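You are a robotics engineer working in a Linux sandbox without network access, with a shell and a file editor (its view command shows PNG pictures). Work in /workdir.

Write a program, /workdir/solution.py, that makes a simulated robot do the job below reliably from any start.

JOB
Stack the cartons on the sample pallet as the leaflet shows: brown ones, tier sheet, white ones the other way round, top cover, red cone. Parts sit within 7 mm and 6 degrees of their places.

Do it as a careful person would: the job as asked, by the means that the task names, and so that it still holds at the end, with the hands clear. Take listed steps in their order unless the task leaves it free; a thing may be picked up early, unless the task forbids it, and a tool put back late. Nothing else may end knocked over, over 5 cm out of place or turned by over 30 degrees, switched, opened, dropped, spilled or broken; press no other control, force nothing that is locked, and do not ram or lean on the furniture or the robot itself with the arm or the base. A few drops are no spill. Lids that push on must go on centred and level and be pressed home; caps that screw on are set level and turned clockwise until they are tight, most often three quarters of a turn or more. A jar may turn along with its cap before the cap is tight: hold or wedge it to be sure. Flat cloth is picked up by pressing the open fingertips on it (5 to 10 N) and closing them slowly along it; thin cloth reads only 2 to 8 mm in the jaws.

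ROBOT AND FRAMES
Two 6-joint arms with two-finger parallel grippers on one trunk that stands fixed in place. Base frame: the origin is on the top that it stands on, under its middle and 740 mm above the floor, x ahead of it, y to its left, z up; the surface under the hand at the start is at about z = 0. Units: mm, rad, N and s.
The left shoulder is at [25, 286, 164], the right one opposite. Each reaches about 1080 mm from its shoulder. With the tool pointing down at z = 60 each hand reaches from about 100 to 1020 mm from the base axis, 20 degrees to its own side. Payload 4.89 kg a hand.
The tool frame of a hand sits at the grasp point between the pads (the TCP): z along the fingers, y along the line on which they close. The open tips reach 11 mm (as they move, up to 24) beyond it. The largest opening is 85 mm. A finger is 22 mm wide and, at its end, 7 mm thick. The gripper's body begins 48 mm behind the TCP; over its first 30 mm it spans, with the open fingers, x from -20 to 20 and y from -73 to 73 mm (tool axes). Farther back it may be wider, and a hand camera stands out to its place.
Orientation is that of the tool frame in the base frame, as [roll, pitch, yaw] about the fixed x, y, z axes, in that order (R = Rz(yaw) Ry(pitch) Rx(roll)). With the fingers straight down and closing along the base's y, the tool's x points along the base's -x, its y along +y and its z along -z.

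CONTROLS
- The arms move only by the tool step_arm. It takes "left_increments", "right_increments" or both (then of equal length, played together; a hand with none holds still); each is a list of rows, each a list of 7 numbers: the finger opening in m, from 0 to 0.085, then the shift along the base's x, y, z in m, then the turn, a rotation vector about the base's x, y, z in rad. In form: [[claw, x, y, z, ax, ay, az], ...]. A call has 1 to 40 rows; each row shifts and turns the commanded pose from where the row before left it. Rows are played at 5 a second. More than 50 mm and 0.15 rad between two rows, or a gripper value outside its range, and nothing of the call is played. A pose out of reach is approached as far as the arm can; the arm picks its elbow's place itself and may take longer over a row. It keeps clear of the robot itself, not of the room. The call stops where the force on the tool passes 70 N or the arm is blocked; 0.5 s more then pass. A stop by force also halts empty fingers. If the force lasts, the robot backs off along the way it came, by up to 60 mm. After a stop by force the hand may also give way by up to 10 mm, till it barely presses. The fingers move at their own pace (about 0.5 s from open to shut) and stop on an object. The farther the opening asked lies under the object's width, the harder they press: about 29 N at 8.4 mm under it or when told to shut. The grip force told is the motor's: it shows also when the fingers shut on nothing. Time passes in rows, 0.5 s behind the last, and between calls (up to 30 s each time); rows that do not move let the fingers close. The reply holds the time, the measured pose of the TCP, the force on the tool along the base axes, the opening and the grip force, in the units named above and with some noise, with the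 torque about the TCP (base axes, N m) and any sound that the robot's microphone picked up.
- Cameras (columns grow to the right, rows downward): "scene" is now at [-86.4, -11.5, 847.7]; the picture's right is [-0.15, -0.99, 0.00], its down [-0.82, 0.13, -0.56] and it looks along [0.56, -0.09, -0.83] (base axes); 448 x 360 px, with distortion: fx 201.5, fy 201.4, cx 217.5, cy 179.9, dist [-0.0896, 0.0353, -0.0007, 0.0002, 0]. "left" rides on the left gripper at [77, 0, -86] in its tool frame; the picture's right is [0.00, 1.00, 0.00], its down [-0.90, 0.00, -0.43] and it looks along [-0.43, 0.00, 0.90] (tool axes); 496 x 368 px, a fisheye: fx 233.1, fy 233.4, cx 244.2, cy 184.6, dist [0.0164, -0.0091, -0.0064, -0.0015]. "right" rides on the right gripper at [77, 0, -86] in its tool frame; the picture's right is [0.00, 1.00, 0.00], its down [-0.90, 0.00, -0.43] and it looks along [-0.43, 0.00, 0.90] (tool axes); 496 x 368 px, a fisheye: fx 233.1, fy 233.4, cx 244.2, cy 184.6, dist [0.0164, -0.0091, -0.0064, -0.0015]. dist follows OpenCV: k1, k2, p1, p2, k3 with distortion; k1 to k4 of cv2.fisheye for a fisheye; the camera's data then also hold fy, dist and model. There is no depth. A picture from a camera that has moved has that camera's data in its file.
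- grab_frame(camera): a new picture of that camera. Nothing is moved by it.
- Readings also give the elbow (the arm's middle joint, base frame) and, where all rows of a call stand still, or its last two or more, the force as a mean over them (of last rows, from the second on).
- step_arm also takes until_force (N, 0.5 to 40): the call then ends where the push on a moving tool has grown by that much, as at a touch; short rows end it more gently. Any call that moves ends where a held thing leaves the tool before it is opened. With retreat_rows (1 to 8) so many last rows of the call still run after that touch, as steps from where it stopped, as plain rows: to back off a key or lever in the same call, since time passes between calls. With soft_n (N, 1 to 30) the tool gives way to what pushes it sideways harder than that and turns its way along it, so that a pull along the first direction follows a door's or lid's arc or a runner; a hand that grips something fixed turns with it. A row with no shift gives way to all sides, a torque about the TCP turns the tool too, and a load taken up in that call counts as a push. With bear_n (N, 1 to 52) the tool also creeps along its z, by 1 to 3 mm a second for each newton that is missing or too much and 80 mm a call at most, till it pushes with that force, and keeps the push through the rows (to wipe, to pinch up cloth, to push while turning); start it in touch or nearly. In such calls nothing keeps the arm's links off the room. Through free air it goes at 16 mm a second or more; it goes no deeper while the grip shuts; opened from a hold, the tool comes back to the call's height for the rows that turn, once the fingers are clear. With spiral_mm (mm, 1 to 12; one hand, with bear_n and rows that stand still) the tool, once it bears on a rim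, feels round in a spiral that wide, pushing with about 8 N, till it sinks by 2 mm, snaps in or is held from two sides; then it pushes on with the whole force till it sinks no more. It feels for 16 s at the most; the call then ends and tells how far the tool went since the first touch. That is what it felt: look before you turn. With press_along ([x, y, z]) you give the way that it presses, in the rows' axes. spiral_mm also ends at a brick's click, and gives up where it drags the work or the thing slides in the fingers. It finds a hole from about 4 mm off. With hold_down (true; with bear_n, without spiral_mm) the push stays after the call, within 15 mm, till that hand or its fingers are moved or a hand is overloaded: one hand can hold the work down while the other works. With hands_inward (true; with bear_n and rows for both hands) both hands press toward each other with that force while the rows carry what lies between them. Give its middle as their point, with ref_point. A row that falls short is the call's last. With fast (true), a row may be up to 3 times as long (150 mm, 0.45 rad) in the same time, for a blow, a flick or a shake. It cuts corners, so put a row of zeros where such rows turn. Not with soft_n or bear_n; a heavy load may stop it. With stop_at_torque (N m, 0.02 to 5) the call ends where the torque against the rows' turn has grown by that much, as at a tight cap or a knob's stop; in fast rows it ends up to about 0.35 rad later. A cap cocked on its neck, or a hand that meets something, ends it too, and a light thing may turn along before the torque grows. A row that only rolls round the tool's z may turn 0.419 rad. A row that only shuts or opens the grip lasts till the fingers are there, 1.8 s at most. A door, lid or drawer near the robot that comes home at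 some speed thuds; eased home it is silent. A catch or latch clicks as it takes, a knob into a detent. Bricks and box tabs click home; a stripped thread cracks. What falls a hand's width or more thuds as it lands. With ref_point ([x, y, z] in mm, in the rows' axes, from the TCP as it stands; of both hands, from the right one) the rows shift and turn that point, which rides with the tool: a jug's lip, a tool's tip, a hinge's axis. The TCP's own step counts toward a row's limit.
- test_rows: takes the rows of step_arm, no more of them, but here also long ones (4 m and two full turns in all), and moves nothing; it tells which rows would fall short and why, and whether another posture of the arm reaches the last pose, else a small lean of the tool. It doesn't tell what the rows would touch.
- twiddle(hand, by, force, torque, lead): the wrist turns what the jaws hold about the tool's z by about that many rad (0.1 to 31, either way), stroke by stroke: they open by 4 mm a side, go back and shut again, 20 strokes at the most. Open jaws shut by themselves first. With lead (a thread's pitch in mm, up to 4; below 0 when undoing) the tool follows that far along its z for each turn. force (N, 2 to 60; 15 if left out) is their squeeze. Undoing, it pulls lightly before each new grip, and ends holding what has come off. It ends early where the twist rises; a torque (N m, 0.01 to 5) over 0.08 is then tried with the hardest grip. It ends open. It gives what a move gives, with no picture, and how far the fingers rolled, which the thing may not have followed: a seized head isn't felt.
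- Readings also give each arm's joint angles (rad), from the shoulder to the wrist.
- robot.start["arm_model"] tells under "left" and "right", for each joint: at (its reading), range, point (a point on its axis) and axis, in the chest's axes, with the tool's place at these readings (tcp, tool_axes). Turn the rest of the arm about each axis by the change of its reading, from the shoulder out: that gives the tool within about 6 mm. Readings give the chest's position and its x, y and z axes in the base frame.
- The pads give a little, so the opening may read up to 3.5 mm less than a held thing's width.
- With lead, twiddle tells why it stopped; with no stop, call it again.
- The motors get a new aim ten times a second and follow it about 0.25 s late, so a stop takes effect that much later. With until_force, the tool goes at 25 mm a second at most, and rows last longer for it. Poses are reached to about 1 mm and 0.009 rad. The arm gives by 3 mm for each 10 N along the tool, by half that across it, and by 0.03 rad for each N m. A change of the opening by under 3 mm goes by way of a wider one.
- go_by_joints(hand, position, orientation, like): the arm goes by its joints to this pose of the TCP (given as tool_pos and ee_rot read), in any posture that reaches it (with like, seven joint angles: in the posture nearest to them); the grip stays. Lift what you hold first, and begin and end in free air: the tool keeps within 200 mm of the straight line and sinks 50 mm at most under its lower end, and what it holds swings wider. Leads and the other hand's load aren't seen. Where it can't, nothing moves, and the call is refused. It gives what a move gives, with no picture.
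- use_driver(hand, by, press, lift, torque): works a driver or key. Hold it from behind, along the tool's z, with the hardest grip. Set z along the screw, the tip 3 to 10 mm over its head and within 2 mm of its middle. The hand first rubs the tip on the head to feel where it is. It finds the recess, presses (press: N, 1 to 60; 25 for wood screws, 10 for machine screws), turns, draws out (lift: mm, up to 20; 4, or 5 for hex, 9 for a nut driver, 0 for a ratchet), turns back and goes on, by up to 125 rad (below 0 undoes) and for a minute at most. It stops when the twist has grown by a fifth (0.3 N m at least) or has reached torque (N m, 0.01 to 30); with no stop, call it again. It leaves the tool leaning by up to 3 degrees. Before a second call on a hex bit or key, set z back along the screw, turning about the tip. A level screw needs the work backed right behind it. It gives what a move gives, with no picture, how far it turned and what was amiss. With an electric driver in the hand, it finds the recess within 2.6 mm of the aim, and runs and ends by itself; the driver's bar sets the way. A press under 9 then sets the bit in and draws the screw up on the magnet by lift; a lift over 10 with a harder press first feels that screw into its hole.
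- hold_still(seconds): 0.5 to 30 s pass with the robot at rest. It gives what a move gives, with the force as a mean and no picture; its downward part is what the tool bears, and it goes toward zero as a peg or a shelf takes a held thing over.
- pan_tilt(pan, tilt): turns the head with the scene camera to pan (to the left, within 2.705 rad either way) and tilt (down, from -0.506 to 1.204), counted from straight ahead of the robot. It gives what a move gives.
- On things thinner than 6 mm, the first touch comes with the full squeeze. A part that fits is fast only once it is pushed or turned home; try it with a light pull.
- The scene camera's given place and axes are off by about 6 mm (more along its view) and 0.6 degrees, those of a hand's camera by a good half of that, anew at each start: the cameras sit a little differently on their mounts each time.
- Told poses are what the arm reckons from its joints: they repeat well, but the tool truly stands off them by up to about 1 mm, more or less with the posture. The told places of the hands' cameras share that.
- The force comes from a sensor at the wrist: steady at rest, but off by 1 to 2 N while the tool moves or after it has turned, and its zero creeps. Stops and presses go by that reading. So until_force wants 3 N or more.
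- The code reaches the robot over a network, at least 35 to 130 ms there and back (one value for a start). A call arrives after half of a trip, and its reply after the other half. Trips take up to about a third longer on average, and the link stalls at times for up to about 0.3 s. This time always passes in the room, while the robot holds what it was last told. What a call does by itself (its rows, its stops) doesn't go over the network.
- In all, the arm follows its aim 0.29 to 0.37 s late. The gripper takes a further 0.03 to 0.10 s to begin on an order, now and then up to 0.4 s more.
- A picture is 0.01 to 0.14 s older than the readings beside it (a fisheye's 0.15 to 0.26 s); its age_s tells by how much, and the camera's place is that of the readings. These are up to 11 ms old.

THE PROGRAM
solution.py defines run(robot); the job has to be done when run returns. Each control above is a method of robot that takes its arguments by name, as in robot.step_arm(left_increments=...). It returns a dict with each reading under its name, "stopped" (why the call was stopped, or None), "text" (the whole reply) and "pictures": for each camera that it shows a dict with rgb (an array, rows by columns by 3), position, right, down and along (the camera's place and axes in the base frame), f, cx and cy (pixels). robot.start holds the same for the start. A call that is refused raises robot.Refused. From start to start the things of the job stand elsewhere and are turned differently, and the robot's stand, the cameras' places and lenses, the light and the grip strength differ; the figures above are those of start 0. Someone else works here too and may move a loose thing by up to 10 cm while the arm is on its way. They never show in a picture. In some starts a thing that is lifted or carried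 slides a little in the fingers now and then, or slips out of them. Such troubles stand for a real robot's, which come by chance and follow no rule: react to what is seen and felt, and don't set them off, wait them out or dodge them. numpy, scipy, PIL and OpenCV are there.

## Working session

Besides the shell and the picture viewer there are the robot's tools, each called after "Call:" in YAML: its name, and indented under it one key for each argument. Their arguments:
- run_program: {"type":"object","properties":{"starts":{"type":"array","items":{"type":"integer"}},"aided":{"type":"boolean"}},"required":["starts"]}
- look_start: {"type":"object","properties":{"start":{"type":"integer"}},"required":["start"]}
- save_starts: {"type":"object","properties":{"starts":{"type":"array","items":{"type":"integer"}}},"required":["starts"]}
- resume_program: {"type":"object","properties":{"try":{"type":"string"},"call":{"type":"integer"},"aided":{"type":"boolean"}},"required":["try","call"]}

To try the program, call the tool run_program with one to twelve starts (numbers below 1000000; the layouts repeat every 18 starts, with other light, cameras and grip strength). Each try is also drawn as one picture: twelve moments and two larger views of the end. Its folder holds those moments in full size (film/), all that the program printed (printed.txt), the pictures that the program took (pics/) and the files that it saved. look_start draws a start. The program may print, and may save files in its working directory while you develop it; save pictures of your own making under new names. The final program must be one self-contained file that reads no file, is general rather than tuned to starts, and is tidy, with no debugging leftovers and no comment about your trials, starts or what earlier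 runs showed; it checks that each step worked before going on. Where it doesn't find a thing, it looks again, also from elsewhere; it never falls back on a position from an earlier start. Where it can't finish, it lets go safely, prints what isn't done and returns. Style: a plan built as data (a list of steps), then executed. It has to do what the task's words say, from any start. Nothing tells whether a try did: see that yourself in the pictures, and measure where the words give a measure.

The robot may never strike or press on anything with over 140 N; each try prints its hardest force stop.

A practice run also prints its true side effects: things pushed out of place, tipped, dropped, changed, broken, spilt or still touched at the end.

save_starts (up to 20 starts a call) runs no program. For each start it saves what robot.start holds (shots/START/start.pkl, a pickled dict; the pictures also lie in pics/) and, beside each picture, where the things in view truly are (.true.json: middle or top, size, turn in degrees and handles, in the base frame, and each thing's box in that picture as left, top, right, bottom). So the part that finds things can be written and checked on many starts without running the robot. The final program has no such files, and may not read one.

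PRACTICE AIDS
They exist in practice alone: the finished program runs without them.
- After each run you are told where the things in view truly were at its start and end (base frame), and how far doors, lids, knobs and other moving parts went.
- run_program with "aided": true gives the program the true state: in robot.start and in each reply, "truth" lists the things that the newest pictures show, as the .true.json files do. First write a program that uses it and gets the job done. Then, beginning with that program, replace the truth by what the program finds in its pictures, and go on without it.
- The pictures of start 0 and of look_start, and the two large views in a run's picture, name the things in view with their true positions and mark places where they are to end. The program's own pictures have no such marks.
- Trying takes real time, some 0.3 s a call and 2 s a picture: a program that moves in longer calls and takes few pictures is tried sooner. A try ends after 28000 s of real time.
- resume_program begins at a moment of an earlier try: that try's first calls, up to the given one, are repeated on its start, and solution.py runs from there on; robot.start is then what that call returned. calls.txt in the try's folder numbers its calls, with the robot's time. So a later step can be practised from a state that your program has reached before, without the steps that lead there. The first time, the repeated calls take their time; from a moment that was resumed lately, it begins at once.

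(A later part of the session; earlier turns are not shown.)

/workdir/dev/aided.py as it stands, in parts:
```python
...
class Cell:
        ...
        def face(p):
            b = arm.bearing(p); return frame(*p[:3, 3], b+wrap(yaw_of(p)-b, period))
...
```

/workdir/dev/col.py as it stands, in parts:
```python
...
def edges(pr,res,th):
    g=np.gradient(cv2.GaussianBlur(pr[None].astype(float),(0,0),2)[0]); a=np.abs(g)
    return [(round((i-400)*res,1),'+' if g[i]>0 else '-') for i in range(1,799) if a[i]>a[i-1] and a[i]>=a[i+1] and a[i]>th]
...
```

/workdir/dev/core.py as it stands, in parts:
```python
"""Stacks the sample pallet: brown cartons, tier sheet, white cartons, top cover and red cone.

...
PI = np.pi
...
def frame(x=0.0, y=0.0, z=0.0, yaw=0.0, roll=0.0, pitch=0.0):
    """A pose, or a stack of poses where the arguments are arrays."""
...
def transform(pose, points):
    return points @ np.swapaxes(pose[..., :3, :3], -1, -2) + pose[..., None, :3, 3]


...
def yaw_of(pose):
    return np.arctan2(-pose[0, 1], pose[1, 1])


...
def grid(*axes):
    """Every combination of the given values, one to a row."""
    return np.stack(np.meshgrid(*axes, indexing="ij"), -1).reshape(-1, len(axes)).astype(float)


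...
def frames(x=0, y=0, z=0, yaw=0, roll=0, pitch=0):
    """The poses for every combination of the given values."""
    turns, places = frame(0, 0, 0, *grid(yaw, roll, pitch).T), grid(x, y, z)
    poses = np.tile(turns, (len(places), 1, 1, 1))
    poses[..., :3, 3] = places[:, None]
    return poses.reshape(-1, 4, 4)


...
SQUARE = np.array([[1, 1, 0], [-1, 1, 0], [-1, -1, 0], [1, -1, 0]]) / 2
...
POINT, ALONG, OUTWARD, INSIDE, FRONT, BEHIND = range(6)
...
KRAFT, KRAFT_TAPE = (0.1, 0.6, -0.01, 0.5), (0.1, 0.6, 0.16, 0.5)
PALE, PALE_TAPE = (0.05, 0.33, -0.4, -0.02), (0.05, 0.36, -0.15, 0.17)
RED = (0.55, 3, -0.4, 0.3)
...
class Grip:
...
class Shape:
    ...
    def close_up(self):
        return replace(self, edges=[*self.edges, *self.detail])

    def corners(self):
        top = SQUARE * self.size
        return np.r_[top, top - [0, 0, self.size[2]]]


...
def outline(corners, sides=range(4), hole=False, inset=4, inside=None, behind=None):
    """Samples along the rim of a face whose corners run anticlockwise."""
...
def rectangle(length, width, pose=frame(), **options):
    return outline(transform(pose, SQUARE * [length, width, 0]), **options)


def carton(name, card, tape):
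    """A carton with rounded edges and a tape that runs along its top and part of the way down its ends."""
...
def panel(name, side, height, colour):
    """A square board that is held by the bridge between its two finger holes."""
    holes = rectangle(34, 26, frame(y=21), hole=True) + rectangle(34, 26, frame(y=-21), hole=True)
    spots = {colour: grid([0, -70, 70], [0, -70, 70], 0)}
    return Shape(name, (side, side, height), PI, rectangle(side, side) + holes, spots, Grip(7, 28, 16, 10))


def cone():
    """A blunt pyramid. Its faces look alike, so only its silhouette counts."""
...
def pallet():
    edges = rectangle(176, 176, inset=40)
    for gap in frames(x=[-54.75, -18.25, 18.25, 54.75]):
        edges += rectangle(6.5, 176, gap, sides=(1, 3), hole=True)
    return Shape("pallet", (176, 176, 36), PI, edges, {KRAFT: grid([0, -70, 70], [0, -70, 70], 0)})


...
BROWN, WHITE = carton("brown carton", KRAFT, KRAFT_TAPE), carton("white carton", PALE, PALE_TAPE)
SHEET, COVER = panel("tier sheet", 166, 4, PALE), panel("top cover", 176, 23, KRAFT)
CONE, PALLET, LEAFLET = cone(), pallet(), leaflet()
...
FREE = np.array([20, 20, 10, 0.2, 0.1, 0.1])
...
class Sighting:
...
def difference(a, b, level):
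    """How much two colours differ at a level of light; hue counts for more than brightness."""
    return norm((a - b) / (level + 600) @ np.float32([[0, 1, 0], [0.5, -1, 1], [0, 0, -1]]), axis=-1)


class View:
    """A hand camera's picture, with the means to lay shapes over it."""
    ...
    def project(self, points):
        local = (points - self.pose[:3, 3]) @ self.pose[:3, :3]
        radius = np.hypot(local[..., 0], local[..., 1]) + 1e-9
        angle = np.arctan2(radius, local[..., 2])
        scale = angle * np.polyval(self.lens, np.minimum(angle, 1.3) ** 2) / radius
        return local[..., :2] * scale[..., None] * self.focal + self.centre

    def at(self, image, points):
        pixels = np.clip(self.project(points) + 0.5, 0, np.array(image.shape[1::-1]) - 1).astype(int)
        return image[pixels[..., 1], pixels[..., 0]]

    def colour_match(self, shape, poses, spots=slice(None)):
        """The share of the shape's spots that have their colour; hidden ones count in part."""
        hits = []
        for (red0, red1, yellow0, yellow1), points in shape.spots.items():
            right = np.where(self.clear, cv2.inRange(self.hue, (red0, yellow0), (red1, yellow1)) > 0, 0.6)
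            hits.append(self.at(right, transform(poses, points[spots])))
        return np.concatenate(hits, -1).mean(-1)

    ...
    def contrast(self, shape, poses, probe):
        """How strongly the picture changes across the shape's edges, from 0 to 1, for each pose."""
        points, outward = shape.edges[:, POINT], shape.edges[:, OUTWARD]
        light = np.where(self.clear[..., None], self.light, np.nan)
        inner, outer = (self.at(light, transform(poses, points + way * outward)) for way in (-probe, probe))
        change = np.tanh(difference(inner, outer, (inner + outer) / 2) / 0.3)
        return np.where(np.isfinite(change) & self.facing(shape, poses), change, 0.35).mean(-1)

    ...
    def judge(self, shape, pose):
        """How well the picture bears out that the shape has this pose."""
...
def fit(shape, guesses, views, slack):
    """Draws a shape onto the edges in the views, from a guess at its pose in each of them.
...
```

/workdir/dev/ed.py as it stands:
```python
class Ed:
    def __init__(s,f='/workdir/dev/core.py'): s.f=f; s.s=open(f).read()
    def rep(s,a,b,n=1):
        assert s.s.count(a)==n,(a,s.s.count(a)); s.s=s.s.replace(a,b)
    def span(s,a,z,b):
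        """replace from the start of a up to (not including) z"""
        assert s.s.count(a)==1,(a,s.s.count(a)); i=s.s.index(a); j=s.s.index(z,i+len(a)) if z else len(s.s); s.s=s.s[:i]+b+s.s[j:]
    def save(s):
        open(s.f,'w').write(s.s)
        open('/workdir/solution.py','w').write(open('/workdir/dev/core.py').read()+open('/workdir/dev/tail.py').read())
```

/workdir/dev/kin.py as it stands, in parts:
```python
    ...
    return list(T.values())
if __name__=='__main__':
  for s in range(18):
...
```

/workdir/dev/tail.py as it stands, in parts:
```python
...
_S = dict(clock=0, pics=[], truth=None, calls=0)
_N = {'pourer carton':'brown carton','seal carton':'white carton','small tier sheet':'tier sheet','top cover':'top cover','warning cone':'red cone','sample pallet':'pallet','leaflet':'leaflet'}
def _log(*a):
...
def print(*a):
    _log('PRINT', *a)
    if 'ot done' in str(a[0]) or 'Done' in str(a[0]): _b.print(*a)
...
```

View /workdir/dev/t.png

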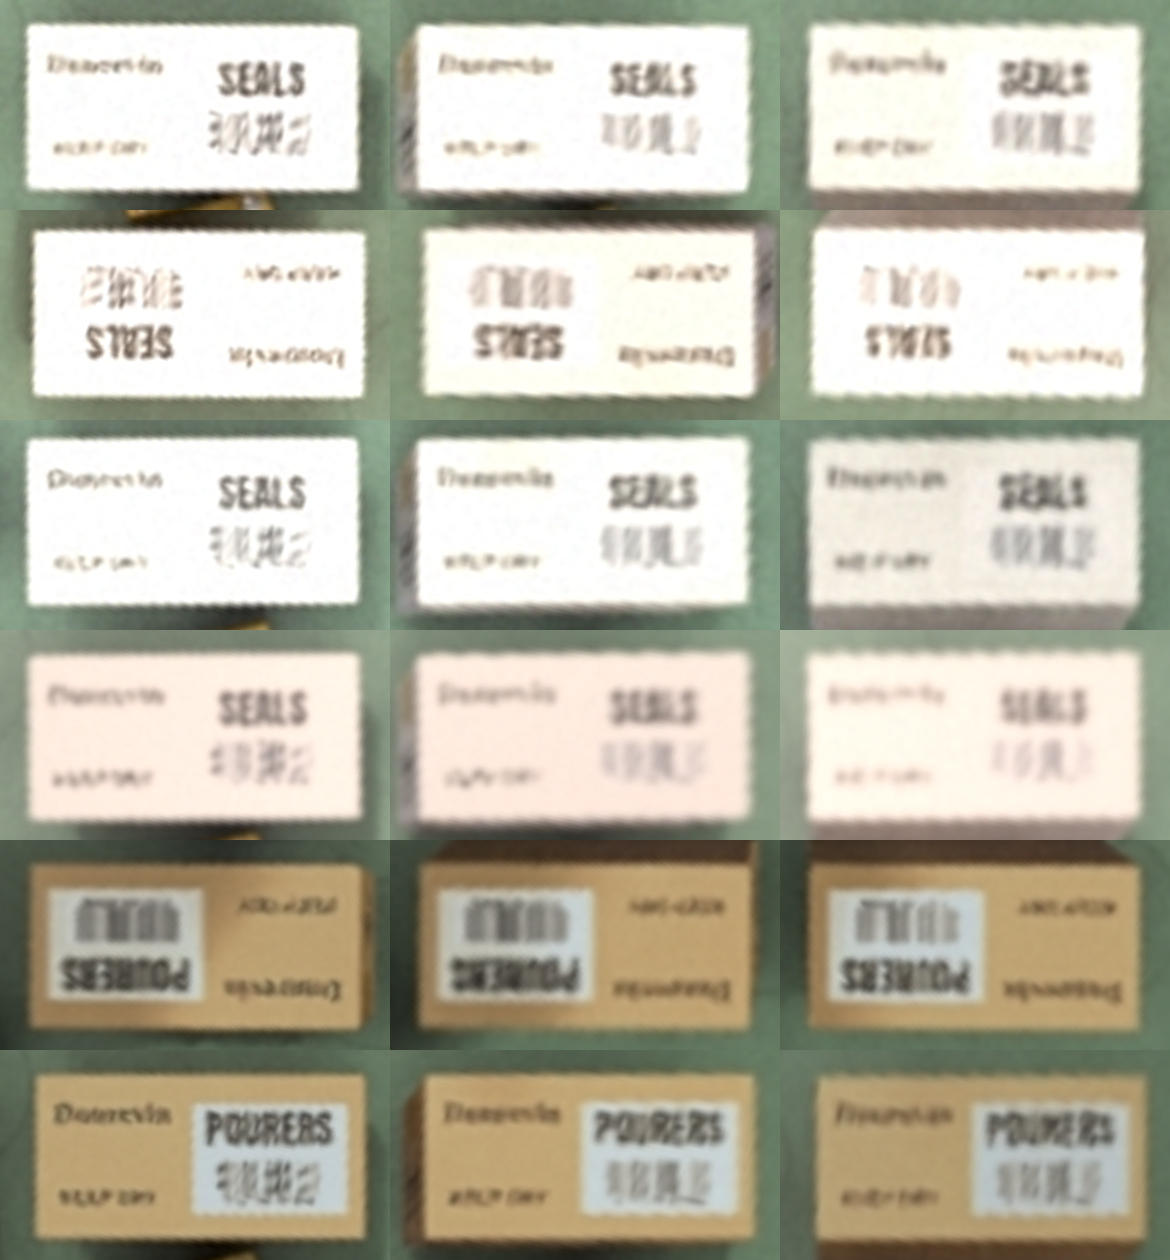

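```bash
cd /workdir && cat > dev/s1.py <<'E'
import pickle,numpy as np,cv2,sys,time
sys.path.insert(0,'dev')
from core import *
import core
np.set_printoptions(precision=1,suppress=True,linewidth=200)
D=pickle.load(open('dev/drops.pkl','rb'))

def solid(shape,label):
    e=list(shape.edges)
    for h in frames(yaw=[0,PI]):
        end=h@frame(55,0,-27.5,pitch=PI/2); side=h@frame(0,-25,-27.5,roll=PI/2)
        e+=rectangle(54.5,49,end,sides=(0,2,3))+rectangle(19.5,23.3,end@frame(-17.75),sides=(0,2,3))
        e+=rectangle(110,54.5,side)+rectangle(*label,side@frame(23),hole=True)
    return replace(shape,edges=e)
def toppled(shape,face,size,spots,grip):
    e=shape.edges.copy(); e[:,[POINT,INSIDE]]-=face[:3,3]
    return Shape(shape.name+' lying',size,2*PI,e@face[:3,:3],spots,grip)
SB,SW=solid(BROWN,(51,37)),solid(WHITE,(32,30))
SIDE=frame(0,-25,-27.5,roll=PI/2)
sp=np.r_[grid([-10,-28,-46],[0],0),grid([-45,0,45],[-23,23],0)]
VAR={'brown carton':[SB,toppled(SB,SIDE,(110,55,50),{KRAFT:sp,PALE:grid([8,23,38],0,0)},None)],
     'white carton':[SW,toppled(SW,SIDE,(110,55,50),{PALE:sp},None)],
     'red cone':[CONE,toppled(CONE,frame(z=-45,pitch=np.radians(102.9))@frame(z=22),(70,54,43),{RED:grid([0,-15,25,35],[0],-22)},None)],
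     'top cover':[COVER]}
def merit(shape,poses,views,step):
    return np.concatenate([np.mean([v.contrast(shape,b,0.8*step)+0.5*v.colour_match(shape,b) for v in views],0) for b in np.array_split(poses,len(poses)//2000+1)])
def scrutinise(shape,c,views,N=300000,K=150,M=30,known=[]):
    rnd=np.random.default_rng(0)
    st=rnd.uniform([-170,-170,shape.size[2]-5,-PI,-.7,-.7],[170,170,130,PI,.7,.7],(N,6)); st[:,4:]*=rnd.random((N,2))
    poses=frame(*c)@frame(*st.T)
    for v in views: poses=poses[v.colour_match(shape,poses,slice(1))>0.45]
    for v in views: poses=poses[v.colour_match(shape,poses)>0.55]
    n=len(poses); poses=poses[:20000]
    if not n: return [],n
    sk=replace(shape,edges=shape.edges[::len(shape.edges)//80+1])
    poses=poses[np.argsort(-merit(sk,poses,views,10))[:K]]
    r=norm(shape.size)/2
    for step in (9,8,7,6,5,4,3,2.5):
        j=rnd.normal(size=(len(poses)*M,6))*step*0.6/[1,1,.8,r,r*.6,r*.8]; j[::M]=0
        fam=np.repeat(poses,M,0)@frame(*j.T)
        m=merit(sk,fam,views,step).reshape(-1,M)
        poses=fam.reshape(-1,M,4,4)[np.arange(len(m)),m.argmax(1)]; m=m.max(1)
    out=[]
    while len(out)<10 and m.max()>0:
        g=poses[m.argmax()]; mm=m.max()
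        p=fit(shape,[g]*len(views),views,FREE)
        J=[v.judge(shape,p) for v in views]
        out.append(Sighting(shape,p,np.mean([j.support for j in J]),np.mean([j.evidence for j in J]))); out[-1].m=mm
        m[norm(transform(poses,shape.corners())-transform(g,shape.corners()),axis=2).max(1)<20]=0
    return out,n
N={'pourer carton':'brown carton','seal carton':'white carton','small tier sheet':'tier sheet','top cover':'top cover','warning cone':'red cone'}
def one(k):
    P,T=D[k]; views=[View(p,p['hand'],p['opening'],p['mount']) for p in P]; t0=time.time()
    out=[];ns=[]
    for sh in VAR[P[0]['shape']]:
        o,n=scrutinise(sh,P[0]['c'],views); out+=o; ns.append(n)
    T=[t for t in T if N.get(t['name'])==P[0]['shape']]
    txt=f"{k} {P[0]['shape']} {ns} {time.time()-t0:.0f}s want {[(t['centre'],t['tilt']) for t in T if norm(t['centre'][:2]-P[0]['c'])<170 and (t['tilt'] or t['centre'][2]>40)]}\n"
    keep=[]
    for s in sorted(out,key=lambda s:-s.support):
        mid=(s.pose@frame(z=-s.shape.size[2]/2))[:3,3]
        same=[q for q,m in keep if norm(m-mid)<35]
        if s.support<0.4 or any(q.shape is s.shape and (s.shape.symmetry<4 or q.pose[:3,0]@s.pose[:3,0]>0) for q in same): continue
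        keep.append((s,mid)); t=min(T,key=lambda t:norm(t['centre']-mid))
        txt+=f"    {'  (alt)' if same else ''} {s.shape.name} {mid} tilt {np.degrees(np.arccos(s.pose[2,2])):.0f} yaw {np.degrees(yaw_of(s.pose)):.0f} m {s.m:.2f} sup {s.support:.2f} ev {s.evidence:.0f} | err {mid-t['centre']} tilt {t['tilt']}\n"
    return txt
if __name__=='__main__':
    from multiprocessing import Pool
    with Pool(2) as p:
        for t in p.imap(one,[int(a) for a in sys.argv[1:]] or range(len(D))): print(t,end='',flush=True)
E
OMP_NUM_THREADS=1 python dev/s1.py 0 1 2 3 4 5 7 8 10 15 20 25
```

```text
0 brown carton [48671, 45749] 10s want [([493.0, -257.0, 64.0], 0), ([617.0, -277.0, 62.0], 17)]
     brown carton [ 492.5 -257.2   64. ] tilt 1 yaw -180 m 1.01 sup 0.79 ev 76 | err [-0.5 -0.2  0. ] tilt 0
     brown carton [ 615.7 -277.1   63. ] tilt 17 yaw -81 m 1.00 sup 0.69 ev 68 | err [-1.3 -0.1  1. ] tilt 17
      (alt) brown carton lying [ 615.7 -277.1   63. ] tilt 73 yaw -91 m 0.91 sup 0.69 ev 68 | err [-1.3 -0.1  1. ] tilt 17
     brown carton [ 631.6 -372.    27.5] tilt 1 yaw -149 m 1.00 sup 0.69 ev 57 | err [-0.4 -0.  -0.5] tilt 0
     brown carton [ 681.4 -215.    26.8] tilt 0 yaw -112 m 1.00 sup 0.69 ev 55 | err [-0.6 -0.  -1.2] tilt 0
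     brown carton [ 502.6 -178.3   56.2] tilt 44 yaw 91 m 0.98 sup 0.46 ev 10 | err [ 9.6 78.7 -7.8] tilt 0
1 white carton [19290, 22223] 9s want [([610.0, -60.0, 25.0], 90)]
     white carton lying [609.1 -60.5  25.1] tilt 0 yaw -21 m 0.91 sup 0.84 ev 41 | err [-0.9 -0.5  0.1] tilt 90
      (alt) white carton lying [609.3 -60.3  24.9] tilt 1 yaw 159 m 0.93 sup 0.72 ev 50 | err [-0.7 -0.3 -0.1] tilt 90
2 white carton [40958, 41399] 8s want [([610.0, -60.0, 25.0], 90), ([601.0, -183.0, 73.0], 10)]
     white carton [ 600.  -183.8   72.9] tilt 10 yaw -10 m 0.94 sup 0.84 ev 85 | err [-1.  -0.8 -0.1] tilt 10
     white carton lying [609.3 -60.3  25.1] tilt 1 yaw -21 m 0.93 sup 0.84 ev 41 | err [-0.7 -0.3  0.1] tilt 90
      (alt) white carton lying [608.9 -60.7  25.2] tilt 1 yaw 159 m 0.88 sup 0.73 ev 47 | err [-1.1 -0.7  0.2] tilt 90
3 red cone [338, 276] 5s want [([486.0, -39.0, 35.0], 93)]
     red cone [485.7 -36.9  27.5] tilt 55 yaw -48 m 1.01 sup 0.54 ev 9 | err [-0.3  2.1 -7.5] tilt 93
      (alt) red cone lying [477.4 -28.4  39.5] tilt 43 yaw -80 m 0.92 sup 0.44 ev 2 | err [-8.6 10.6  4.5] tilt 93
4 top cover [67210] 4s want [([517.0, -65.0, 61.0], 25)]
     top cover [516.3 -65.4  61.2] tilt 25 yaw -93 m 1.08 sup 0.93 ev 64 | err [-0.7 -0.4  0.2] tilt 25
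5 brown carton [34122, 32984] 9s want [([494.0, -206.0, 64.0], 0), ([545.0, -282.0, 34.0], 64)]
     brown carton lying [ 543.8 -282.9   34.3] tilt 25 yaw 174 m 0.91 sup 0.85 ev 60 | err [-1.2 -0.9  0.3] tilt 64
     brown carton [ 493.1 -206.8   63.7] tilt 1 yaw 0 m 0.97 sup 0.85 ev 81 | err [-0.9 -0.8 -0.3] tilt 0
     brown carton [ 636.7 -376.4   28.2] tilt 0 yaw -30 m 1.01 sup 0.75 ev 75 | err [-0.3 -0.4  0.2] tilt 0
     brown carton [ 685.7 -240.8   27.4] tilt 0 yaw 132 m 1.03 sup 0.74 ev 73 | err [-0.3 -0.8 -0.6] tilt 0
7 white carton [47810, 44432] 9s want [([636.0, -124.0, 52.0], 30), ([607.0, -6.0, 25.0], 90)]
     white carton lying [605.7  -6.6  25.1] tilt 0 yaw -14 m 0.95 sup 0.90 ev 40 | err [-1.3 -0.6  0.1] tilt 90
     white carton [ 635.2 -125.1   51.4] tilt 30 yaw -180 m 1.01 sup 0.81 ev 92 | err [-0.8 -1.1 -0.6] tilt 30
      (alt) white carton lying [605.8  -6.7  25.1] tilt 0 yaw 166 m 0.88 sup 0.74 ev 48 | err [-1.2 -0.7  0.1] tilt 90
8 red cone [165, 255] 5s want [([465.0, 28.0, 19.0], 103)]
     red cone [474.1   8.    7.8] tilt 21 yaw -174 m 0.98 sup 0.49 ev 5 | err [  9.1 -20.  -11.2] tilt 103
     red cone [461.   41.8   0.3] tilt 6 yaw 55 m 0.96 sup 0.40 ev 0 | err [ -4.   13.8 -18.7] tilt 103
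10 brown carton [41644, 37593] 9s want [([493.0, -207.0, 64.0], 0), ([628.0, -244.0, 55.0], 33)]
     brown carton [ 492.3 -206.3   63.8] tilt 1 yaw 180 m 0.96 sup 0.84 ev 78 | err [-0.7  0.7 -0.2] tilt 0
     brown carton [ 627.7 -242.7   55.5] tilt 33 yaw 76 m 1.02 sup 0.79 ev 83 | err [-0.3  1.3  0.5] tilt 33
      (alt) brown carton lying [ 627.7 -242.8   55.5] tilt 58 yaw -113 m 1.01 sup 0.79 ev 83 | err [-0.3  1.2  0.5] tilt 33
     brown carton [ 689.8 -218.4   27.3] tilt 0 yaw 76 m 0.95 sup 0.57 ev 36 | err [-0.2  0.6 -0.7] tilt 0
15 brown carton [35570, 32201] 9s want [([493.0, -207.0, 64.0], 0), ([666.0, -235.0, 25.0], 90)]
     brown carton lying [ 666.2 -235.4   24.9] tilt 0 yaw -94 m 0.99 sup 0.88 ev 56 | err [ 0.2 -0.4 -0.1] tilt 90
     brown carton [ 493.9 -207.6   63.6] tilt 1 yaw 180 m 0.97 sup 0.84 ev 79 | err [ 0.9 -0.6 -0.4] tilt 0
     brown carton [ 674.5 -378.7   28.3] tilt 0 yaw 26 m 0.97 sup 0.77 ev 71 | err [ 0.5 -0.7  0.3] tilt 0
20 brown carton [36647, 35349] 9s want [([603.0, -195.0, 64.0], 0)]
     brown carton [ 637.  -318.8   27. ] tilt 1 yaw -2 m 0.98 sup 0.82 ev 77 | err [-0.  -0.8 -1. ] tilt 0
     brown carton [ 683.2 -157.1   27.2] tilt 0 yaw -86 m 1.03 sup 0.80 ev 61 | err [ 0.2 -0.1 -0.8] tilt 0
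     brown carton [ 603.3 -194.8   63.7] tilt 1 yaw 100 m 1.02 sup 0.73 ev 77 | err [ 0.3  0.2 -0.3] tilt 0
      (alt) brown carton lying [ 636.6 -320.9   29.8] tilt 1 yaw -2 m 0.84 sup 0.48 ev 16 | err [-0.4 -2.9  1.8] tilt 0
      (alt) brown carton lying [ 590.2 -197.2   75. ] tilt 54 yaw -80 m 0.86 sup 0.40 ev 1 | err [-12.8  -2.2  11. ] tilt 0
25 brown carton [32734, 32486] 9s want [([491.0, -207.0, 64.0], 0), ([571.0, -266.0, 50.0], 78)]
     brown carton [ 490.5 -207.    64. ] tilt 0 yaw 179 m 0.99 sup 0.84 ev 80 | err [-0.5  0.   0. ] tilt 0
     brown carton [ 689.4 -231.4   27.4] tilt 0 yaw -170 m 1.03 sup 0.83 ev 78 | err [ 0.4 -0.4 -0.6] tilt 0
     brown carton [ 666.3 -361.2   27.2] tilt 1 yaw 88 m 1.00 sup 0.81 ev 76 | err [ 0.3 -0.2 -0.8] tilt 0
     brown carton lying [ 570.6 -265.8   50.6] tilt 27 yaw 66 m 0.92 sup 0.80 ev 78 | err [-0.4  0.2  0.6] tilt 78
```

```bash
cd /workdir && python - <<'E'
import pickle,numpy as np,cv2,sys
sys.path.insert(0,'dev')
from core import *
D=pickle.load(open('dev/drops.pkl','rb'))
ims=[]
for k in (3,8,13,23,28):
    P,T=D[k]
    t=[t for t in T if 'cone' in t['name']][0]; print(t)
    row=[]
    for p in P:
        v=View(p,p['hand'],p['opening'],p['mount'])
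        c=v.project(np.array(t['centre']))
        a=cv2.getRectSubPix(np.ascontiguousarray(p['rgb'][:,:,::-1]),(80,80),tuple(c))
        m=cv2.inRange(v.hue,(RED[0],RED[2]),(RED[1],RED[3])); b=cv2.getRectSubPix(np.dstack([m]*3),(80,80),tuple(c))
        row+=[cv2.resize(x,(240,240),interpolation=cv2.INTER_CUBIC) for x in (a,b)]
    ims.append(np.hstack(row))
cv2.imwrite('dev/t.png',np.vstack(ims))
E
```

```text
{'name': 'warning cone', 'centre': [486.0, -39.0, 35.0], 'size': [54.0, 54.0, 70.0], 'yaw': 18.0, 'tilt': 93, 'foot_top_z': [-3.0, 73.0]}
{'name': 'warning cone', 'centre': [465.0, 28.0, 19.0], 'size': [54.0, 54.0, 70.0], 'yaw': -87.0, 'tilt': 103, 'foot_top_z': [-16.0, 53.0]}
{'name': 'warning cone', 'centre': [470.0, 2.0, 39.0], 'size': [54.0, 54.0, 70.0], 'yaw': 14.0, 'tilt': 66, 'foot_top_z': [0.0, 78.0]}
{'name': 'warning cone', 'centre': [347.0, -65.0, 25.0], 'size': [54.0, 54.0, 70.0], 'yaw': 67.0, 'tilt': 108, 'foot_top_z': [-21.0, 72.0]}
{'name': 'warning cone', 'centre': [456.0, 24.0, 19.0], 'size': [54.0, 54.0, 70.0], 'yaw': 111.0, 'tilt': 103, 'foot_top_z': [-16.0, 53.0]}
```

View /workdir/dev/t.png

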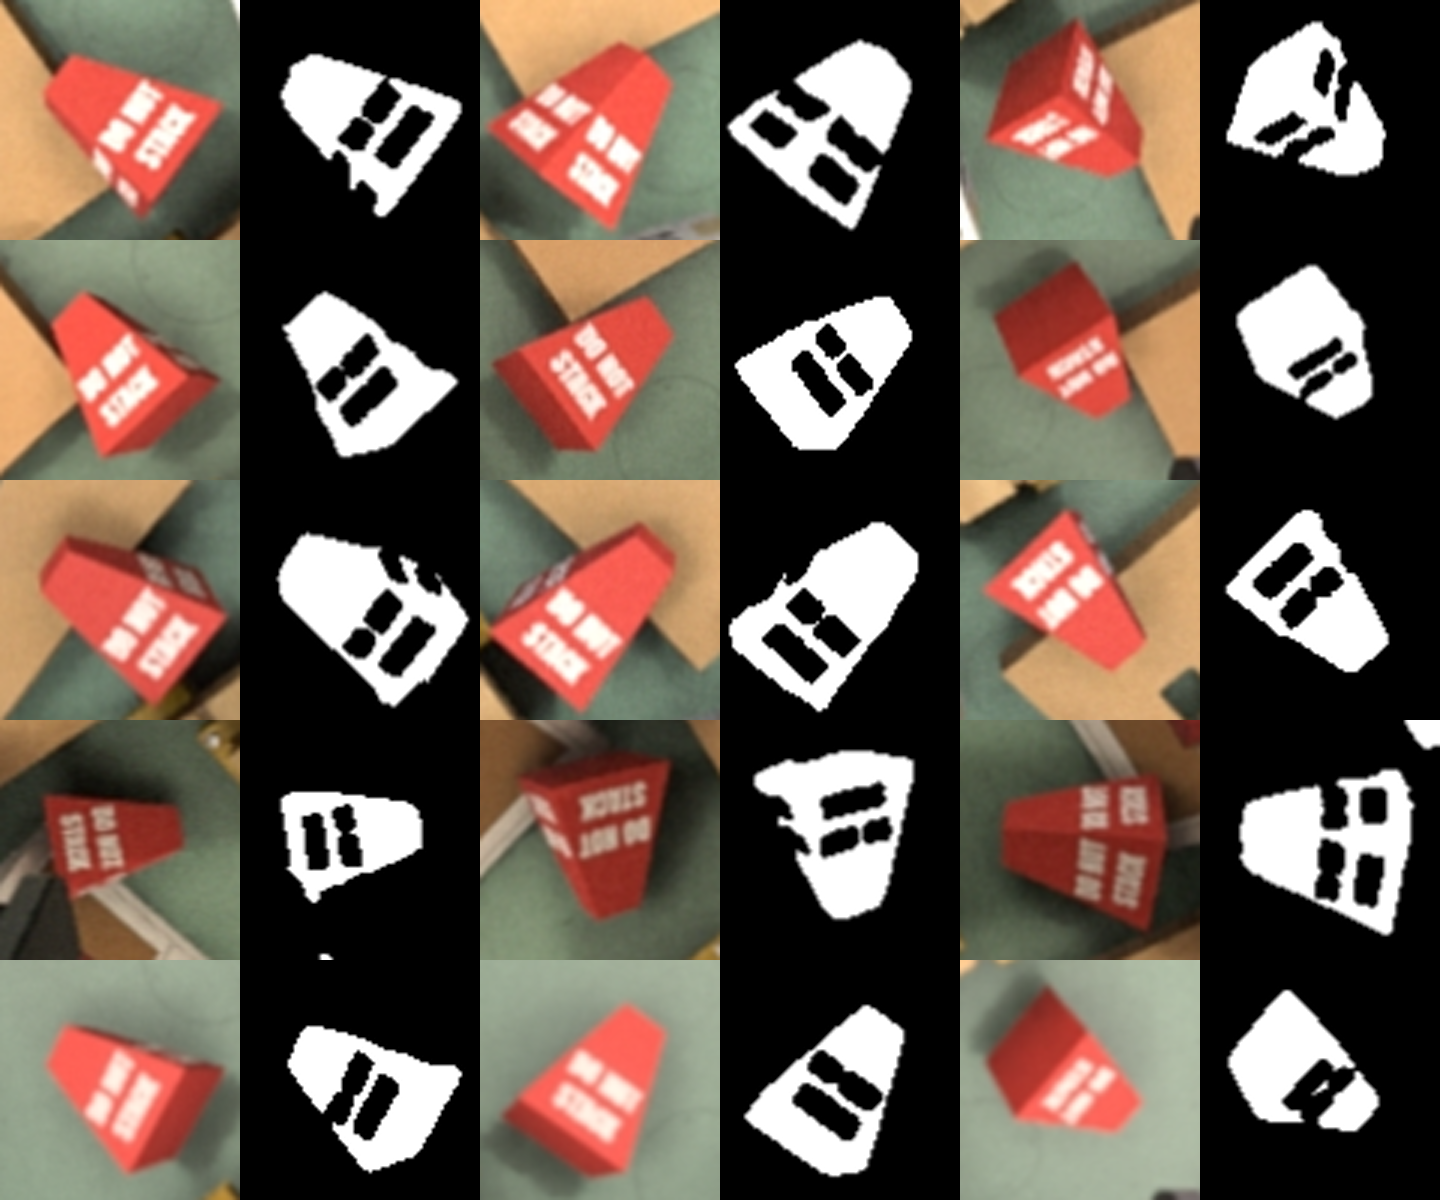

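```bash
cd /workdir && cat > /tmp/e1.py <<'E'
import sys; sys.path.insert(0,'/workdir/dev')
from ed import Ed
e=Ed()
e.rep('''from dataclasses import dataclass, field, replace
''','''from dataclasses import dataclass, field, replace
from itertools import permutations
''')
e.rep('''RED = (0.55, 3, -0.4, 0.3)
''','''RED, MAT = (0.55, 3, -0.4, 0.3), (-0.1, 0.1, -0.12, 0.12)
''')
e.rep('''would squash a carton

''','''would squash a carton
    lean: float = 0  # of the hand about the line on which it closes

''')
e.span('''    detail: list = field''','''def face_normal''','''    detail: list = field(default_factory=list)  # edges that show only from close by or from the side
    toppled: list = field(default_factory=list)  # its shapes when it lies with another face up
    foot: float = None  # of a toppled shape: the direction in which to tip it toward standing

    def __post_init__(self):
        self.edges = np.array(self.edges)

    def in_full(self):
        return replace(self, edges=[*self.edges, *self.detail], detail=[])

    def corners(self):
        top = SQUARE * self.size
        return np.r_[top, top - [0, 0, self.size[2]]]

    def may_lie(self, face, foot, size, spots, grip):
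        """Enters a way in which the thing may come to lie: with the face that has this pose on top."""
        edges = self.in_full().edges
        edges[:, [POINT, INSIDE]] -= face[:3, 3]
        self.toppled.append(Shape(self.name, size, 2 * PI, edges @ face[:3, :3], spots, grip, foot=foot))


''')
e.span('''def carton(name''','''def panel(''','''def carton(name, card, tape, label):
    """A carton with a label on each side and a tape that runs along its top and a little way down its ends."""
    rim, bottom = frame(z=-0.6), frame(z=-55, roll=PI)
    end, side = frame(55, 0, -27.5, pitch=PI / 2), frame(0, -25, -27.5, roll=PI / 2)
    top = rectangle(110, 49.7, rim) + rectangle(110, 23.3, sides=(0, 2)) + rectangle(110, 23.3, rim, sides=(1, 3))
    walls = rectangle(110, 49.7, bottom)
    for half in frames(yaw=[0, PI]):
        walls += rectangle(54, 48, half @ end, sides=(0, 2, 3))
        walls += rectangle(19.5, 23.3, half @ end @ frame(-17.75), sides=(0, 2, 3))
        walls += rectangle(110, 54.5, half @ side) + rectangle(*label, half @ side @ frame(23), hole=True)
    plain, grip = grid([0, -40, 40], [-18, 18], 0), Grip(-9, 64, 50, 44.5)
    shape = Shape(name, (110, 50, 55), PI, top, {tape: grid([0, -42, 42], [-4, 4], 0), card: plain}, grip, walls)
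    unprinted = np.r_[grid([-10, -28, -46], 0, 0), grid([-45, 0, 45], [-23, 23], 0)]
    shape.may_lie(side, -PI / 2, (110, 55, 50), {card: unprinted}, Grip(-9, 69, 55, 49.5))
    shape.may_lie(end, 0, (55, 50, 110), {card: grid([0, -20, 20], [-19, 19], 0)}, grip)
    shape.may_lie(bottom, PI / 2, (110, 50, 55), {card: np.r_[plain / 4, plain]}, grip)
    return shape


''')
e.span('''def cone():''','''def pallet():''','''def cone():
    """A blunt pyramid. Its faces look alike, so only its silhouette counts."""
    top, foot, tip = SQUARE * 22, SQUARE * 54 - [0, 0, 70], np.array([0, 0, -6])
    faces = [top, foot[::-1], *(np.array([foot[k - 1], foot[k], top[k], top[k - 1]]) for k in range(4))]
    edges = []
    for face, behind in permutations(faces, 2):
        shared = (face[:, None] == behind).all(2).any(1)
        edges += outline(face, np.flatnonzero(shared & np.roll(shared, -1)), inside=tip, behind=behind)
    spots = grid([0, -6, 6], [0, -6, 6], 0)
    shape = Shape("red cone", (54, 54, 70), PI / 2, edges, {RED: spots}, Grip(-3, 60, 33, 26))
    flank = frame(z=-45, pitch=PI / 2 + np.arctan(CONE_TAPER / 2)) @ frame(z=22)
    spots = transform(inv(flank), spots + 2 * tip)
    shape.may_lie(flank, 0, (80, 54, 43), {RED: spots}, Grip(-16, 72, 48, 40, lean=-0.3))
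    return shape


''')
e.rep('''[1, -1, 0]]) / 2
''','''[1, -1, 0]]) / 2
CONE_TAPER = 32 / 70
''')
e.rep('''CONE_TAPER = 32 / 70


@dataclass(eq=False)
class Step''','''

@dataclass(eq=False)
class Step''')
e.rep('''BROWN, WHITE = carton("brown carton", KRAFT, KRAFT_TAPE), carton("white carton", PALE, PALE_TAPE)
''','''BROWN, WHITE = carton("brown carton", KRAFT, KRAFT_TAPE, (51, 37)), carton("white carton", PALE, PALE_TAPE, (32, 30))
''')
e.rep('shape.close_up()','shape.in_full()')
e.span('''        sight = eye[..., None, :]''','''    def find_edges''','''        front, behind = (eye @ normal.T - (shape.edges[:, POINT] * normal).sum(1) > 0.03 * norm(eye, axis=-1)[..., None]
                         for normal in (shape.edges[:, FRONT], shape.edges[:, BEHIND]))
        return front & ~behind

    def contrast(self, shape, poses, probe):
        """For each pose, how much more than by chance the picture changes across the shape's edges."""
        facing = self.facing(shape, poses)
        used = facing.any(0)
        points, outward = shape.edges[used, POINT], shape.edges[used, OUTWARD]
        light = np.where(self.clear[..., None], self.light, np.nan)
        inner, outer = (self.at(light, transform(poses, points + way * outward)) for way in (-probe, probe))
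        change = np.tanh(difference(inner, outer, (inner + outer) / 2) / 0.3) - 0.35
        return np.nansum(change * facing[:, used], 1) / len(used)

''')
e.rep('merit.max(initial=0) > 0.35','merit.max(initial=0) > 0')
e.rep('''    return guesses[0]

''','''    return guesses[0]


def triangulate(shape, spot, views):
    """Looks round a spot for things at any height and tilt: scattered poses climb toward what all views bear out."""
    sketch = replace(shape, edges=shape.edges[::len(shape.edges) // 100 + 1])
    random = np.random.default_rng()

    def colour(poses, spots=slice(None)):
        return np.mean([view.colour_match(shape, poses, spots) for view in views], 0)

    def merit(poses, step):
        return np.mean([view.contrast(sketch, poses, 0.8 * step) for view in views], 0) + 0.4 * colour(poses)

    scatter = random.uniform([-220, -220, -5, -PI, -0.7, -0.7], [220, 220, 160, PI, 0.7, 0.7], (800000, 6))
    scatter[:, [2, 4, 5]] *= np.sqrt(random.random((len(scatter), 3)))
    poses = frame(*spot[:2, 3], max(shape.size[2], 0)) @ frame(*scatter.T)
    poses = poses[colour(poses, slice(1)) > 0.62]
    poses = poses[colour(poses) > 0.68][:30000]
    if len(poses) == 0:
        return []
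    poses = poses[np.argsort(-merit(poses, 10))[:200]]
    stride = np.r_[0.6, 0.6, 0.5, np.array([1.2, 2, 1.5]) / norm(shape.size)]
    for step in (9, 8, 7, 6, 5, 4, 3, 2.5):
        jolts = np.r_[np.zeros((1, 6)), random.normal(0, step * stride, (30, 6))]
        trials = poses[:, None] @ frame(*jolts.T)
        merits = merit(trials.reshape(-1, 4, 4), step).reshape(len(poses), -1)
        poses, merits = trials[np.arange(len(poses)), merits.argmax(1)], merits.max(1)
    found = []
    corners = transform(poses, shape.corners())
    while len(found) < 24 and merits.max() > 0:
        best = merits.argmax()
        for guess in poses[best] @ frames(yaw=np.arange(0, shape.symmetry, PI)):
            pose = fit(shape, [guess] * len(views), views, FREE)
            verdicts = [view.judge(shape, pose) for view in views]
            found.append(Sighting(shape, pose, np.mean([verdict.support for verdict in verdicts])))
            merits[norm(corners - transform(guess, shape.corners()), axis=2).max(1) < 20] = 0
    return found

''')
e.save()
E
python /tmp/e1.py; cat > dev/s2.py <<'E'
import pickle,numpy as np,cv2,sys,time
sys.path.insert(0,'dev')
from core import *
np.set_printoptions(precision=1,suppress=True,linewidth=200)
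D=pickle.load(open('dev/drops.pkl','rb'))
SH={s.name:s for s in (BROWN,WHITE,CONE,COVER,SHEET)}
N={'pourer carton':'brown carton','seal carton':'white carton','small tier sheet':'tier sheet','top cover':'top cover','warning cone':'red cone'}
def one(k):
    P,T=D[k]; views=[View(p,p['hand'],p['opening'],p['mount']) for p in P]; t0=time.time()
    sh=SH[P[0]['shape']]; out=[]
    for v in [sh.in_full(),*sh.toppled]: out+=triangulate(v,frame(*P[0]['c']),views)
    T=[t for t in T if N.get(t['name'])==P[0]['shape']]
    txt=f"{k} {P[0]['shape']} {time.time()-t0:.0f}s"
    mid=lambda s:(s.pose@frame(z=-s.shape.size[2]/2)@frame(-10*(s.shape.size[0]==80)))[:3,3]
    out.sort(key=lambda s:-s.support)
    for t in T:
        if np.abs(t['centre'][:2]-P[0]['c']).max()>190: continue
        c=[s for s in out if norm(mid(s)-t['centre'])<35]
        if not c: txt+=f"\n    MISS {t['centre']} {t['tilt']}"; continue
        s=c[0]; alt=[q for q in c if abs(q.pose[:3,2]@s.pose[:3,2])>0.8 and (q.shape is not s.shape or (s.shape.foot is not None and q.pose[:3,0]@s.pose[:3,0]<0))]
        if t['tilt'] or s.support<0.65 or s.shape.foot is not None or norm(mid(s)-t['centre'])>3:
          txt+=f"\n    {t['centre']} tilt {t['tilt']}: foot {s.shape.foot and round(s.shape.foot,1)} tilt {np.degrees(np.arccos(s.pose[2,2])):.0f} sup {s.support:.2f} err {mid(s)-t['centre']}"+(f" alt {alt[0].shape.foot and round(alt[0].shape.foot,1)} {alt[0].support:.2f}" if alt else '')
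    f=[s for s in out if all(norm(mid(s)-t['centre'])>35 for t in T)]
    if f and f[0].support>0.48: txt+=f"\n    false {mid(f[0])} {f[0].support:.2f} {f[0].shape.foot}"
    return txt
if __name__=='__main__':
    from multiprocessing import Pool
    with Pool(2) as p:
        for t in p.imap(one,[int(a) for a in sys.argv[1:]] or range(len(D))): print(t,flush=True)
E
OMP_NUM_THREADS=1 python dev/s2.py; free -m
```

```text
0 brown carton 27s
    [617.0, -277.0, 62.0] tilt 17: foot None tilt 17 sup 0.69 err [-1.3  0.   1.2] alt 1.6 0.49
1 white carton 29s
    [610.0, -60.0, 25.0] tilt 90: foot -1.6 tilt 0 sup 0.83 err [-0.9 -0.4  0.4] alt -1.6 0.72
2 white carton 28s
    [610.0, -60.0, 25.0] tilt 90: foot -1.6 tilt 1 sup 0.88 err [-1.2 -0.3  0.4] alt -1.6 0.72
    [601.0, -183.0, 73.0] tilt 10: foot None tilt 10 sup 0.85 err [-1.1 -0.8 -0.2]
3 red cone 8s
    [486.0, -39.0, 35.0] tilt 93: foot 0 tilt 61 sup 0.92 err [-3.5 -1.5  2. ] alt 0 0.00
4 top cover 5s
    [517.0, -65.0, 61.0] tilt 25: foot None tilt 25 sup 0.93 err [-0.7 -0.4  0.3]
5 brown carton 26s
    [545.0, -282.0, 34.0] tilt 64: foot -1.6 tilt 25 sup 0.85 err [-1.2 -0.8  0.3] alt -1.6 0.64
6 white carton 29s
    [607.0, -6.0, 25.0] tilt 90: foot -1.6 tilt 1 sup 0.84 err [-1.1  0.2 -0.4] alt -1.6 0.71
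7 white carton 30s
    [636.0, -124.0, 52.0] tilt 30: foot None tilt 30 sup 0.80 err [-0.9 -1.2 -0.4]
    [607.0, -6.0, 25.0] tilt 90: foot -1.6 tilt 0 sup 0.91 err [-1.2 -0.4  0.2] alt -1.6 0.74
8 red cone 9s
    [465.0, 28.0, 19.0] tilt 103: foot 0 tilt 0 sup 0.82 err [-0.6 -0.5  2. ] alt None 0.53
9 top cover 6s
    [495.0, -2.0, 51.0] tilt 8: foot None tilt 8 sup 0.94 err [-1.  -0.4  0.6]
10 brown carton 26s
    [690.0, -219.0, 28.0] tilt 0: foot None tilt 0 sup 0.57 err [-0.2  0.5 -0.8]
    [628.0, -244.0, 55.0] tilt 33: foot None tilt 32 sup 0.79 err [-0.4  1.3  0.9] alt 1.6 0.49
    false [ 504.2 -115.1   24.8] 0.49 1.5707963267948966
11 white carton 28s
    [607.0, -3.0, 25.0] tilt 90: foot -1.6 tilt 1 sup 0.79 err [-0.2  2.   0.1] alt -1.6 0.71
12 white carton 28s
    [607.0, -3.0, 25.0] tilt 90: foot -1.6 tilt 1 sup 0.89 err [-0.5  1.7  0.7] alt -1.6 0.72
13 red cone 8s
    [470.0, 2.0, 39.0] tilt 66: foot 0 tilt 95 sup 0.87 err [ 2.2  1.3 -0.5] alt 0 0.23
14 top cover 6s
    [513.0, 17.0, 59.0] tilt 25: foot None tilt 25 sup 0.94 err [-0.4  1.3 -0.1]
15 brown carton 25s
    MISS [666.0, -235.0, 25.0] 90
16 brown carton 26s
    MISS [613.0, -7.0, 25.0] 90
    [666.0, -235.0, 25.0] tilt 90: foot -1.6 tilt 1 sup 0.77 err [ 0.9 -0.6 -0.2] alt -1.6 0.41
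17 white carton 29s
    [636.0, -136.0, 52.0] tilt 31: foot None tilt 30 sup 0.80 err [ 0.3 -0.5  0.2]
18 white carton 28s
    [486.0, -37.0, 60.0] tilt 9: foot None tilt 10 sup 0.88 err [ 0.7 -0.8  0. ]
    [636.0, -136.0, 52.0] tilt 31: foot None tilt 30 sup 0.89 err [ 0.8 -1.1  0.2] alt -1.6 0.44
19 top cover 6s
    [499.0, -24.0, 57.0] tilt 5: foot None tilt 5 sup 0.95 err [ 0.6 -0.4 -0.4]
20 brown carton 26s
21 white carton 27s
22 white carton 29s
    MISS [827.0, -108.0, -712.0] 0
23 red cone 8s
    [347.0, -65.0, 25.0] tilt 108: foot 0 tilt 34 sup 0.87 err [1.1 0.8 2.1] alt None 0.48
24 top cover 6s
    [585.0, -33.0, 62.0] tilt 37: foot None tilt 37 sup 0.82 err [-0.6  0.4  0.2]
25 brown carton 27s
    [571.0, -266.0, 50.0] tilt 78: foot -1.6 tilt 27 sup 0.80 err [-0.4  0.2  0.5] alt -1.6 0.66
26 white carton 29s
    [611.0, -6.0, 25.0] tilt 90: foot -1.6 tilt 2 sup 0.83 err [-0.4  0.4  0.4] alt -1.6 0.71
27 white carton 29s
    [632.0, -134.0, 53.0] tilt 34: foot None tilt 33 sup 0.79 err [-0.6 -0.2  0.7]
    [611.0, -6.0, 25.0] tilt 90: foot -1.6 tilt 1 sup 0.89 err [-0.3  0.1  0.4] alt -1.6 0.72
28 red cone 8s
    [456.0, 24.0, 19.0] tilt 103: foot 0 tilt 1 sup 0.91 err [-0.2 -0.2  2.2] alt None 0.53
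29 top cover 6s
    [493.0, -2.0, 51.0] tilt 9: foot None tilt 9 sup 0.94 err [-0.4 -0.3  0.1]
30 brown carton 25s
31 white carton 26s
32 white carton 28s
    [629.0, -44.0, 49.0] tilt 90: foot -1.6 tilt 30 sup 0.86 err [-1.5  0.9  0. ] alt -1.6 0.72
33 red cone 8s
    [318.0, -36.0, 19.0] tilt 103: foot 0 tilt 0 sup 0.83 err [-1.3 -0.2  2.3] alt 0 0.40
34 top cover 6s
    [579.0, 16.0, 69.0] tilt 29: foot None tilt 29 sup 0.91 err [-0.4 -0.1 -0.1]
               total        used        free      shared  buff/cache   available
Mem:            3984         414        3523          13         277        3570
Swap:              0           0           0
```

```bash
cd /workdir && cat > /tmp/e2.py <<'E'
import sys; sys.path.insert(0,'/workdir/dev')
from ed import Ed
e=Ed()
e.rep('''        return np.mean([view.contrast(sketch, poses, 0.8 * step) for view in views], 0) + 0.4 * colour(poses)
''','''        contrast = np.mean([view.contrast(sketch, poses, 0.8 * step) for view in views], 0)
        return (contrast + 0.4 * colour(poses)) * (tilt_of(poses) < 0.85)
''')
e.rep('''    poses = poses[np.argsort(-merit(poses, 10))[:200]]
''','''    poses = poses[np.argsort(-merit(poses, 10))]
    best_of_patch = np.unique(poses[:, :2, 3] // 12, axis=0, return_index=True)[1]
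    poses = poses[np.sort(best_of_patch)[:250]]
''')
e.rep('''def wrap(''','''def tilt_of(pose):
    return np.arccos(np.clip(pose[..., 2, 2], -1, 1))


def wrap(''')
e.save()
E
python /tmp/e2.py; OMP_NUM_THREADS=1 python dev/s2.py 15 16 15 16 15 16 0 0 5 10 25 25 3 13 8 23; python - <<'E'
import sys; sys.path.insert(0,'dev')
from s2 import *
for k,c,y in ((15,(666,-235),-94),(16,(613,-7),-16)):
    P,T=D[k]; views=[View(p,p['hand'],p['opening'],p['mount']) for p in P]
    sh=BROWN.toppled[0]; p=frame(*c,50,np.radians(y))
    for v in views: print(v.colour_match(sh,p),[v.contrast(sh,p[None],s)[0].round(2) for s in (8,4,2)], v.at(v.hue,transform(p,sh.spots[KRAFT])).T*10)
E
```

```text
15 brown carton 29s
    [666.0, -235.0, 25.0] tilt 90: foot -1.6 tilt 0 sup 0.89 err [ 0.4 -0.4 -0. ] alt -1.6 0.68
    false [ 505.7 -126.8   34.9] 0.48 None
16 brown carton 30s
    [613.0, -7.0, 25.0] tilt 90: foot -1.6 tilt 0 sup 0.86 err [ 1.6 -1.  -0.3] alt -1.6 0.63
    [666.0, -235.0, 25.0] tilt 90: foot -1.6 tilt 1 sup 0.77 err [ 0.9 -0.6 -0.1] alt -1.6 0.41
15 brown carton 29s
    [666.0, -235.0, 25.0] tilt 90: foot -1.6 tilt 0 sup 0.89 err [ 0.5 -0.4 -0.2] alt -1.6 0.67
16 brown carton 29s
    [613.0, -7.0, 25.0] tilt 90: foot -1.6 tilt 0 sup 0.86 err [ 1.6 -0.8 -0.4] alt -1.6 0.64
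    [666.0, -235.0, 25.0] tilt 90: foot -1.6 tilt 1 sup 0.77 err [ 0.9 -0.6 -0.1] alt -1.6 0.41
15 brown carton 29s
    [666.0, -235.0, 25.0] tilt 90: foot -1.6 tilt 0 sup 0.89 err [ 0.4 -0.4 -0. ] alt -1.6 0.68
    false [ 505.6 -123.8   49.4] 0.49 -1.5707963267948966
16 brown carton 29s
    [613.0, -7.0, 25.0] tilt 90: foot -1.6 tilt 0 sup 0.86 err [ 1.6 -1.  -0.3] alt -1.6 0.64
    [666.0, -235.0, 25.0] tilt 90: foot -1.6 tilt 1 sup 0.77 err [ 0.9 -0.6 -0.1] alt -1.6 0.41
    false [ 469.2 -119.    35. ] 0.50 -1.5707963267948966
0 brown carton 28s
    [617.0, -277.0, 62.0] tilt 17: foot None tilt 17 sup 0.69 err [-1.3  0.   1.1] alt 1.6 0.52
    false [ 571.9 -168.    24.9] 0.53 1.5707963267948966
0 brown carton 28s
    [617.0, -277.0, 62.0] tilt 17: foot None tilt 17 sup 0.69 err [-1.3  0.   1.2]
    false [ 572.5 -164.4   20.4] 0.52 1.5707963267948966
5 brown carton 28s
    [545.0, -282.0, 34.0] tilt 64: foot -1.6 tilt 10 sup 0.50 err [-3.7 10.5  3.8] alt -1.6 0.25
10 brown carton 28s
    [690.0, -219.0, 28.0] tilt 0: foot None tilt 0 sup 0.57 err [-0.2  0.5 -0.8]
    [628.0, -244.0, 55.0] tilt 33: foot None tilt 33 sup 0.79 err [-0.3  1.3  0.5] alt 1.6 0.50
    false [ 497.9 -114.4   26.3] 0.52 1.5707963267948966
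25 brown carton 29s
    [571.0, -266.0, 50.0] tilt 78: foot -1.6 tilt 27 sup 0.80 err [-0.4  0.2  0.5] alt -1.6 0.65
    false [ 572.2 -118.6   24.7] 0.49 1.5707963267948966
25 brown carton 28s
    [571.0, -266.0, 50.0] tilt 78: foot -1.6 tilt 27 sup 0.79 err [-0.4  0.2  0.5] alt -1.6 0.66
3 red cone 9s
    [486.0, -39.0, 35.0] tilt 93: foot 0 tilt 31 sup 0.92 err [ 0.1 -0.7  3.1] alt None 0.40
13 red cone 7s
    [470.0, 2.0, 39.0] tilt 66: foot None tilt 66 sup 0.87 err [-0.6  1.1 -0.3]
8 red cone 8s
    [465.0, 28.0, 19.0] tilt 103: foot 0 tilt 0 sup 0.83 err [-0.7 -0.6  2.1] alt None 0.51
23 red cone 8s
    [347.0, -65.0, 25.0] tilt 108: foot 0 tilt 34 sup 0.86 err [1.2 0.8 2.3] alt None 0.42
1.0 [np.float32(0.16), np.float32(0.14), np.float32(0.11)] [[3.4 3.2 3.2 3.1 3.2 3.6 3.3 3.6 3.6]
 [1.4 1.2 1.4 1.3 1.4 1.5 1.4 1.4 1.5]]
1.0 [np.float32(0.22), np.float32(0.19), np.float32(0.16)] [[3.3 3.3 3.3 3.3 3.3 3.6 3.3 3.6 3.6]
 [1.4 1.5 1.5 1.3 1.4 1.4 1.5 1.5 1.6]]
1.0 [np.float32(0.2), np.float32(0.19), np.float32(0.15)] [[3.1 3.2 3.2 3.1 3.2 3.1 3.1 3.7 3.6]
 [1.3 1.3 1.4 1.2 1.4 1.2 1.4 1.8 1.7]]
1.0 [np.float32(0.13), np.float32(0.13), np.float32(0.11)] [[3.1 3.1 3.1 3.1 3.1 3.1 3.1 3.  3.1]
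 [1.2 1.2 1.2 1.2 1.2 1.1 1.2 1.2 1.3]]
1.0 [np.float32(0.2), np.float32(0.17), np.float32(0.12)] [[3.2 3.3 3.1 3.2 3.1 3.1 3.2 3.1 3.2]
 [1.3 1.3 1.3 1.3 1.3 1.3 1.3 1.2 1.4]]
1.0 [np.float32(0.2), np.float32(0.19), np.float32(0.14)] [[3.1 3.  3.  3.  2.7 2.9 2.9 3.  2.9]
 [1.2 1.1 1.1 1.1 0.9 1.  1.  1.1 1.2]]
```

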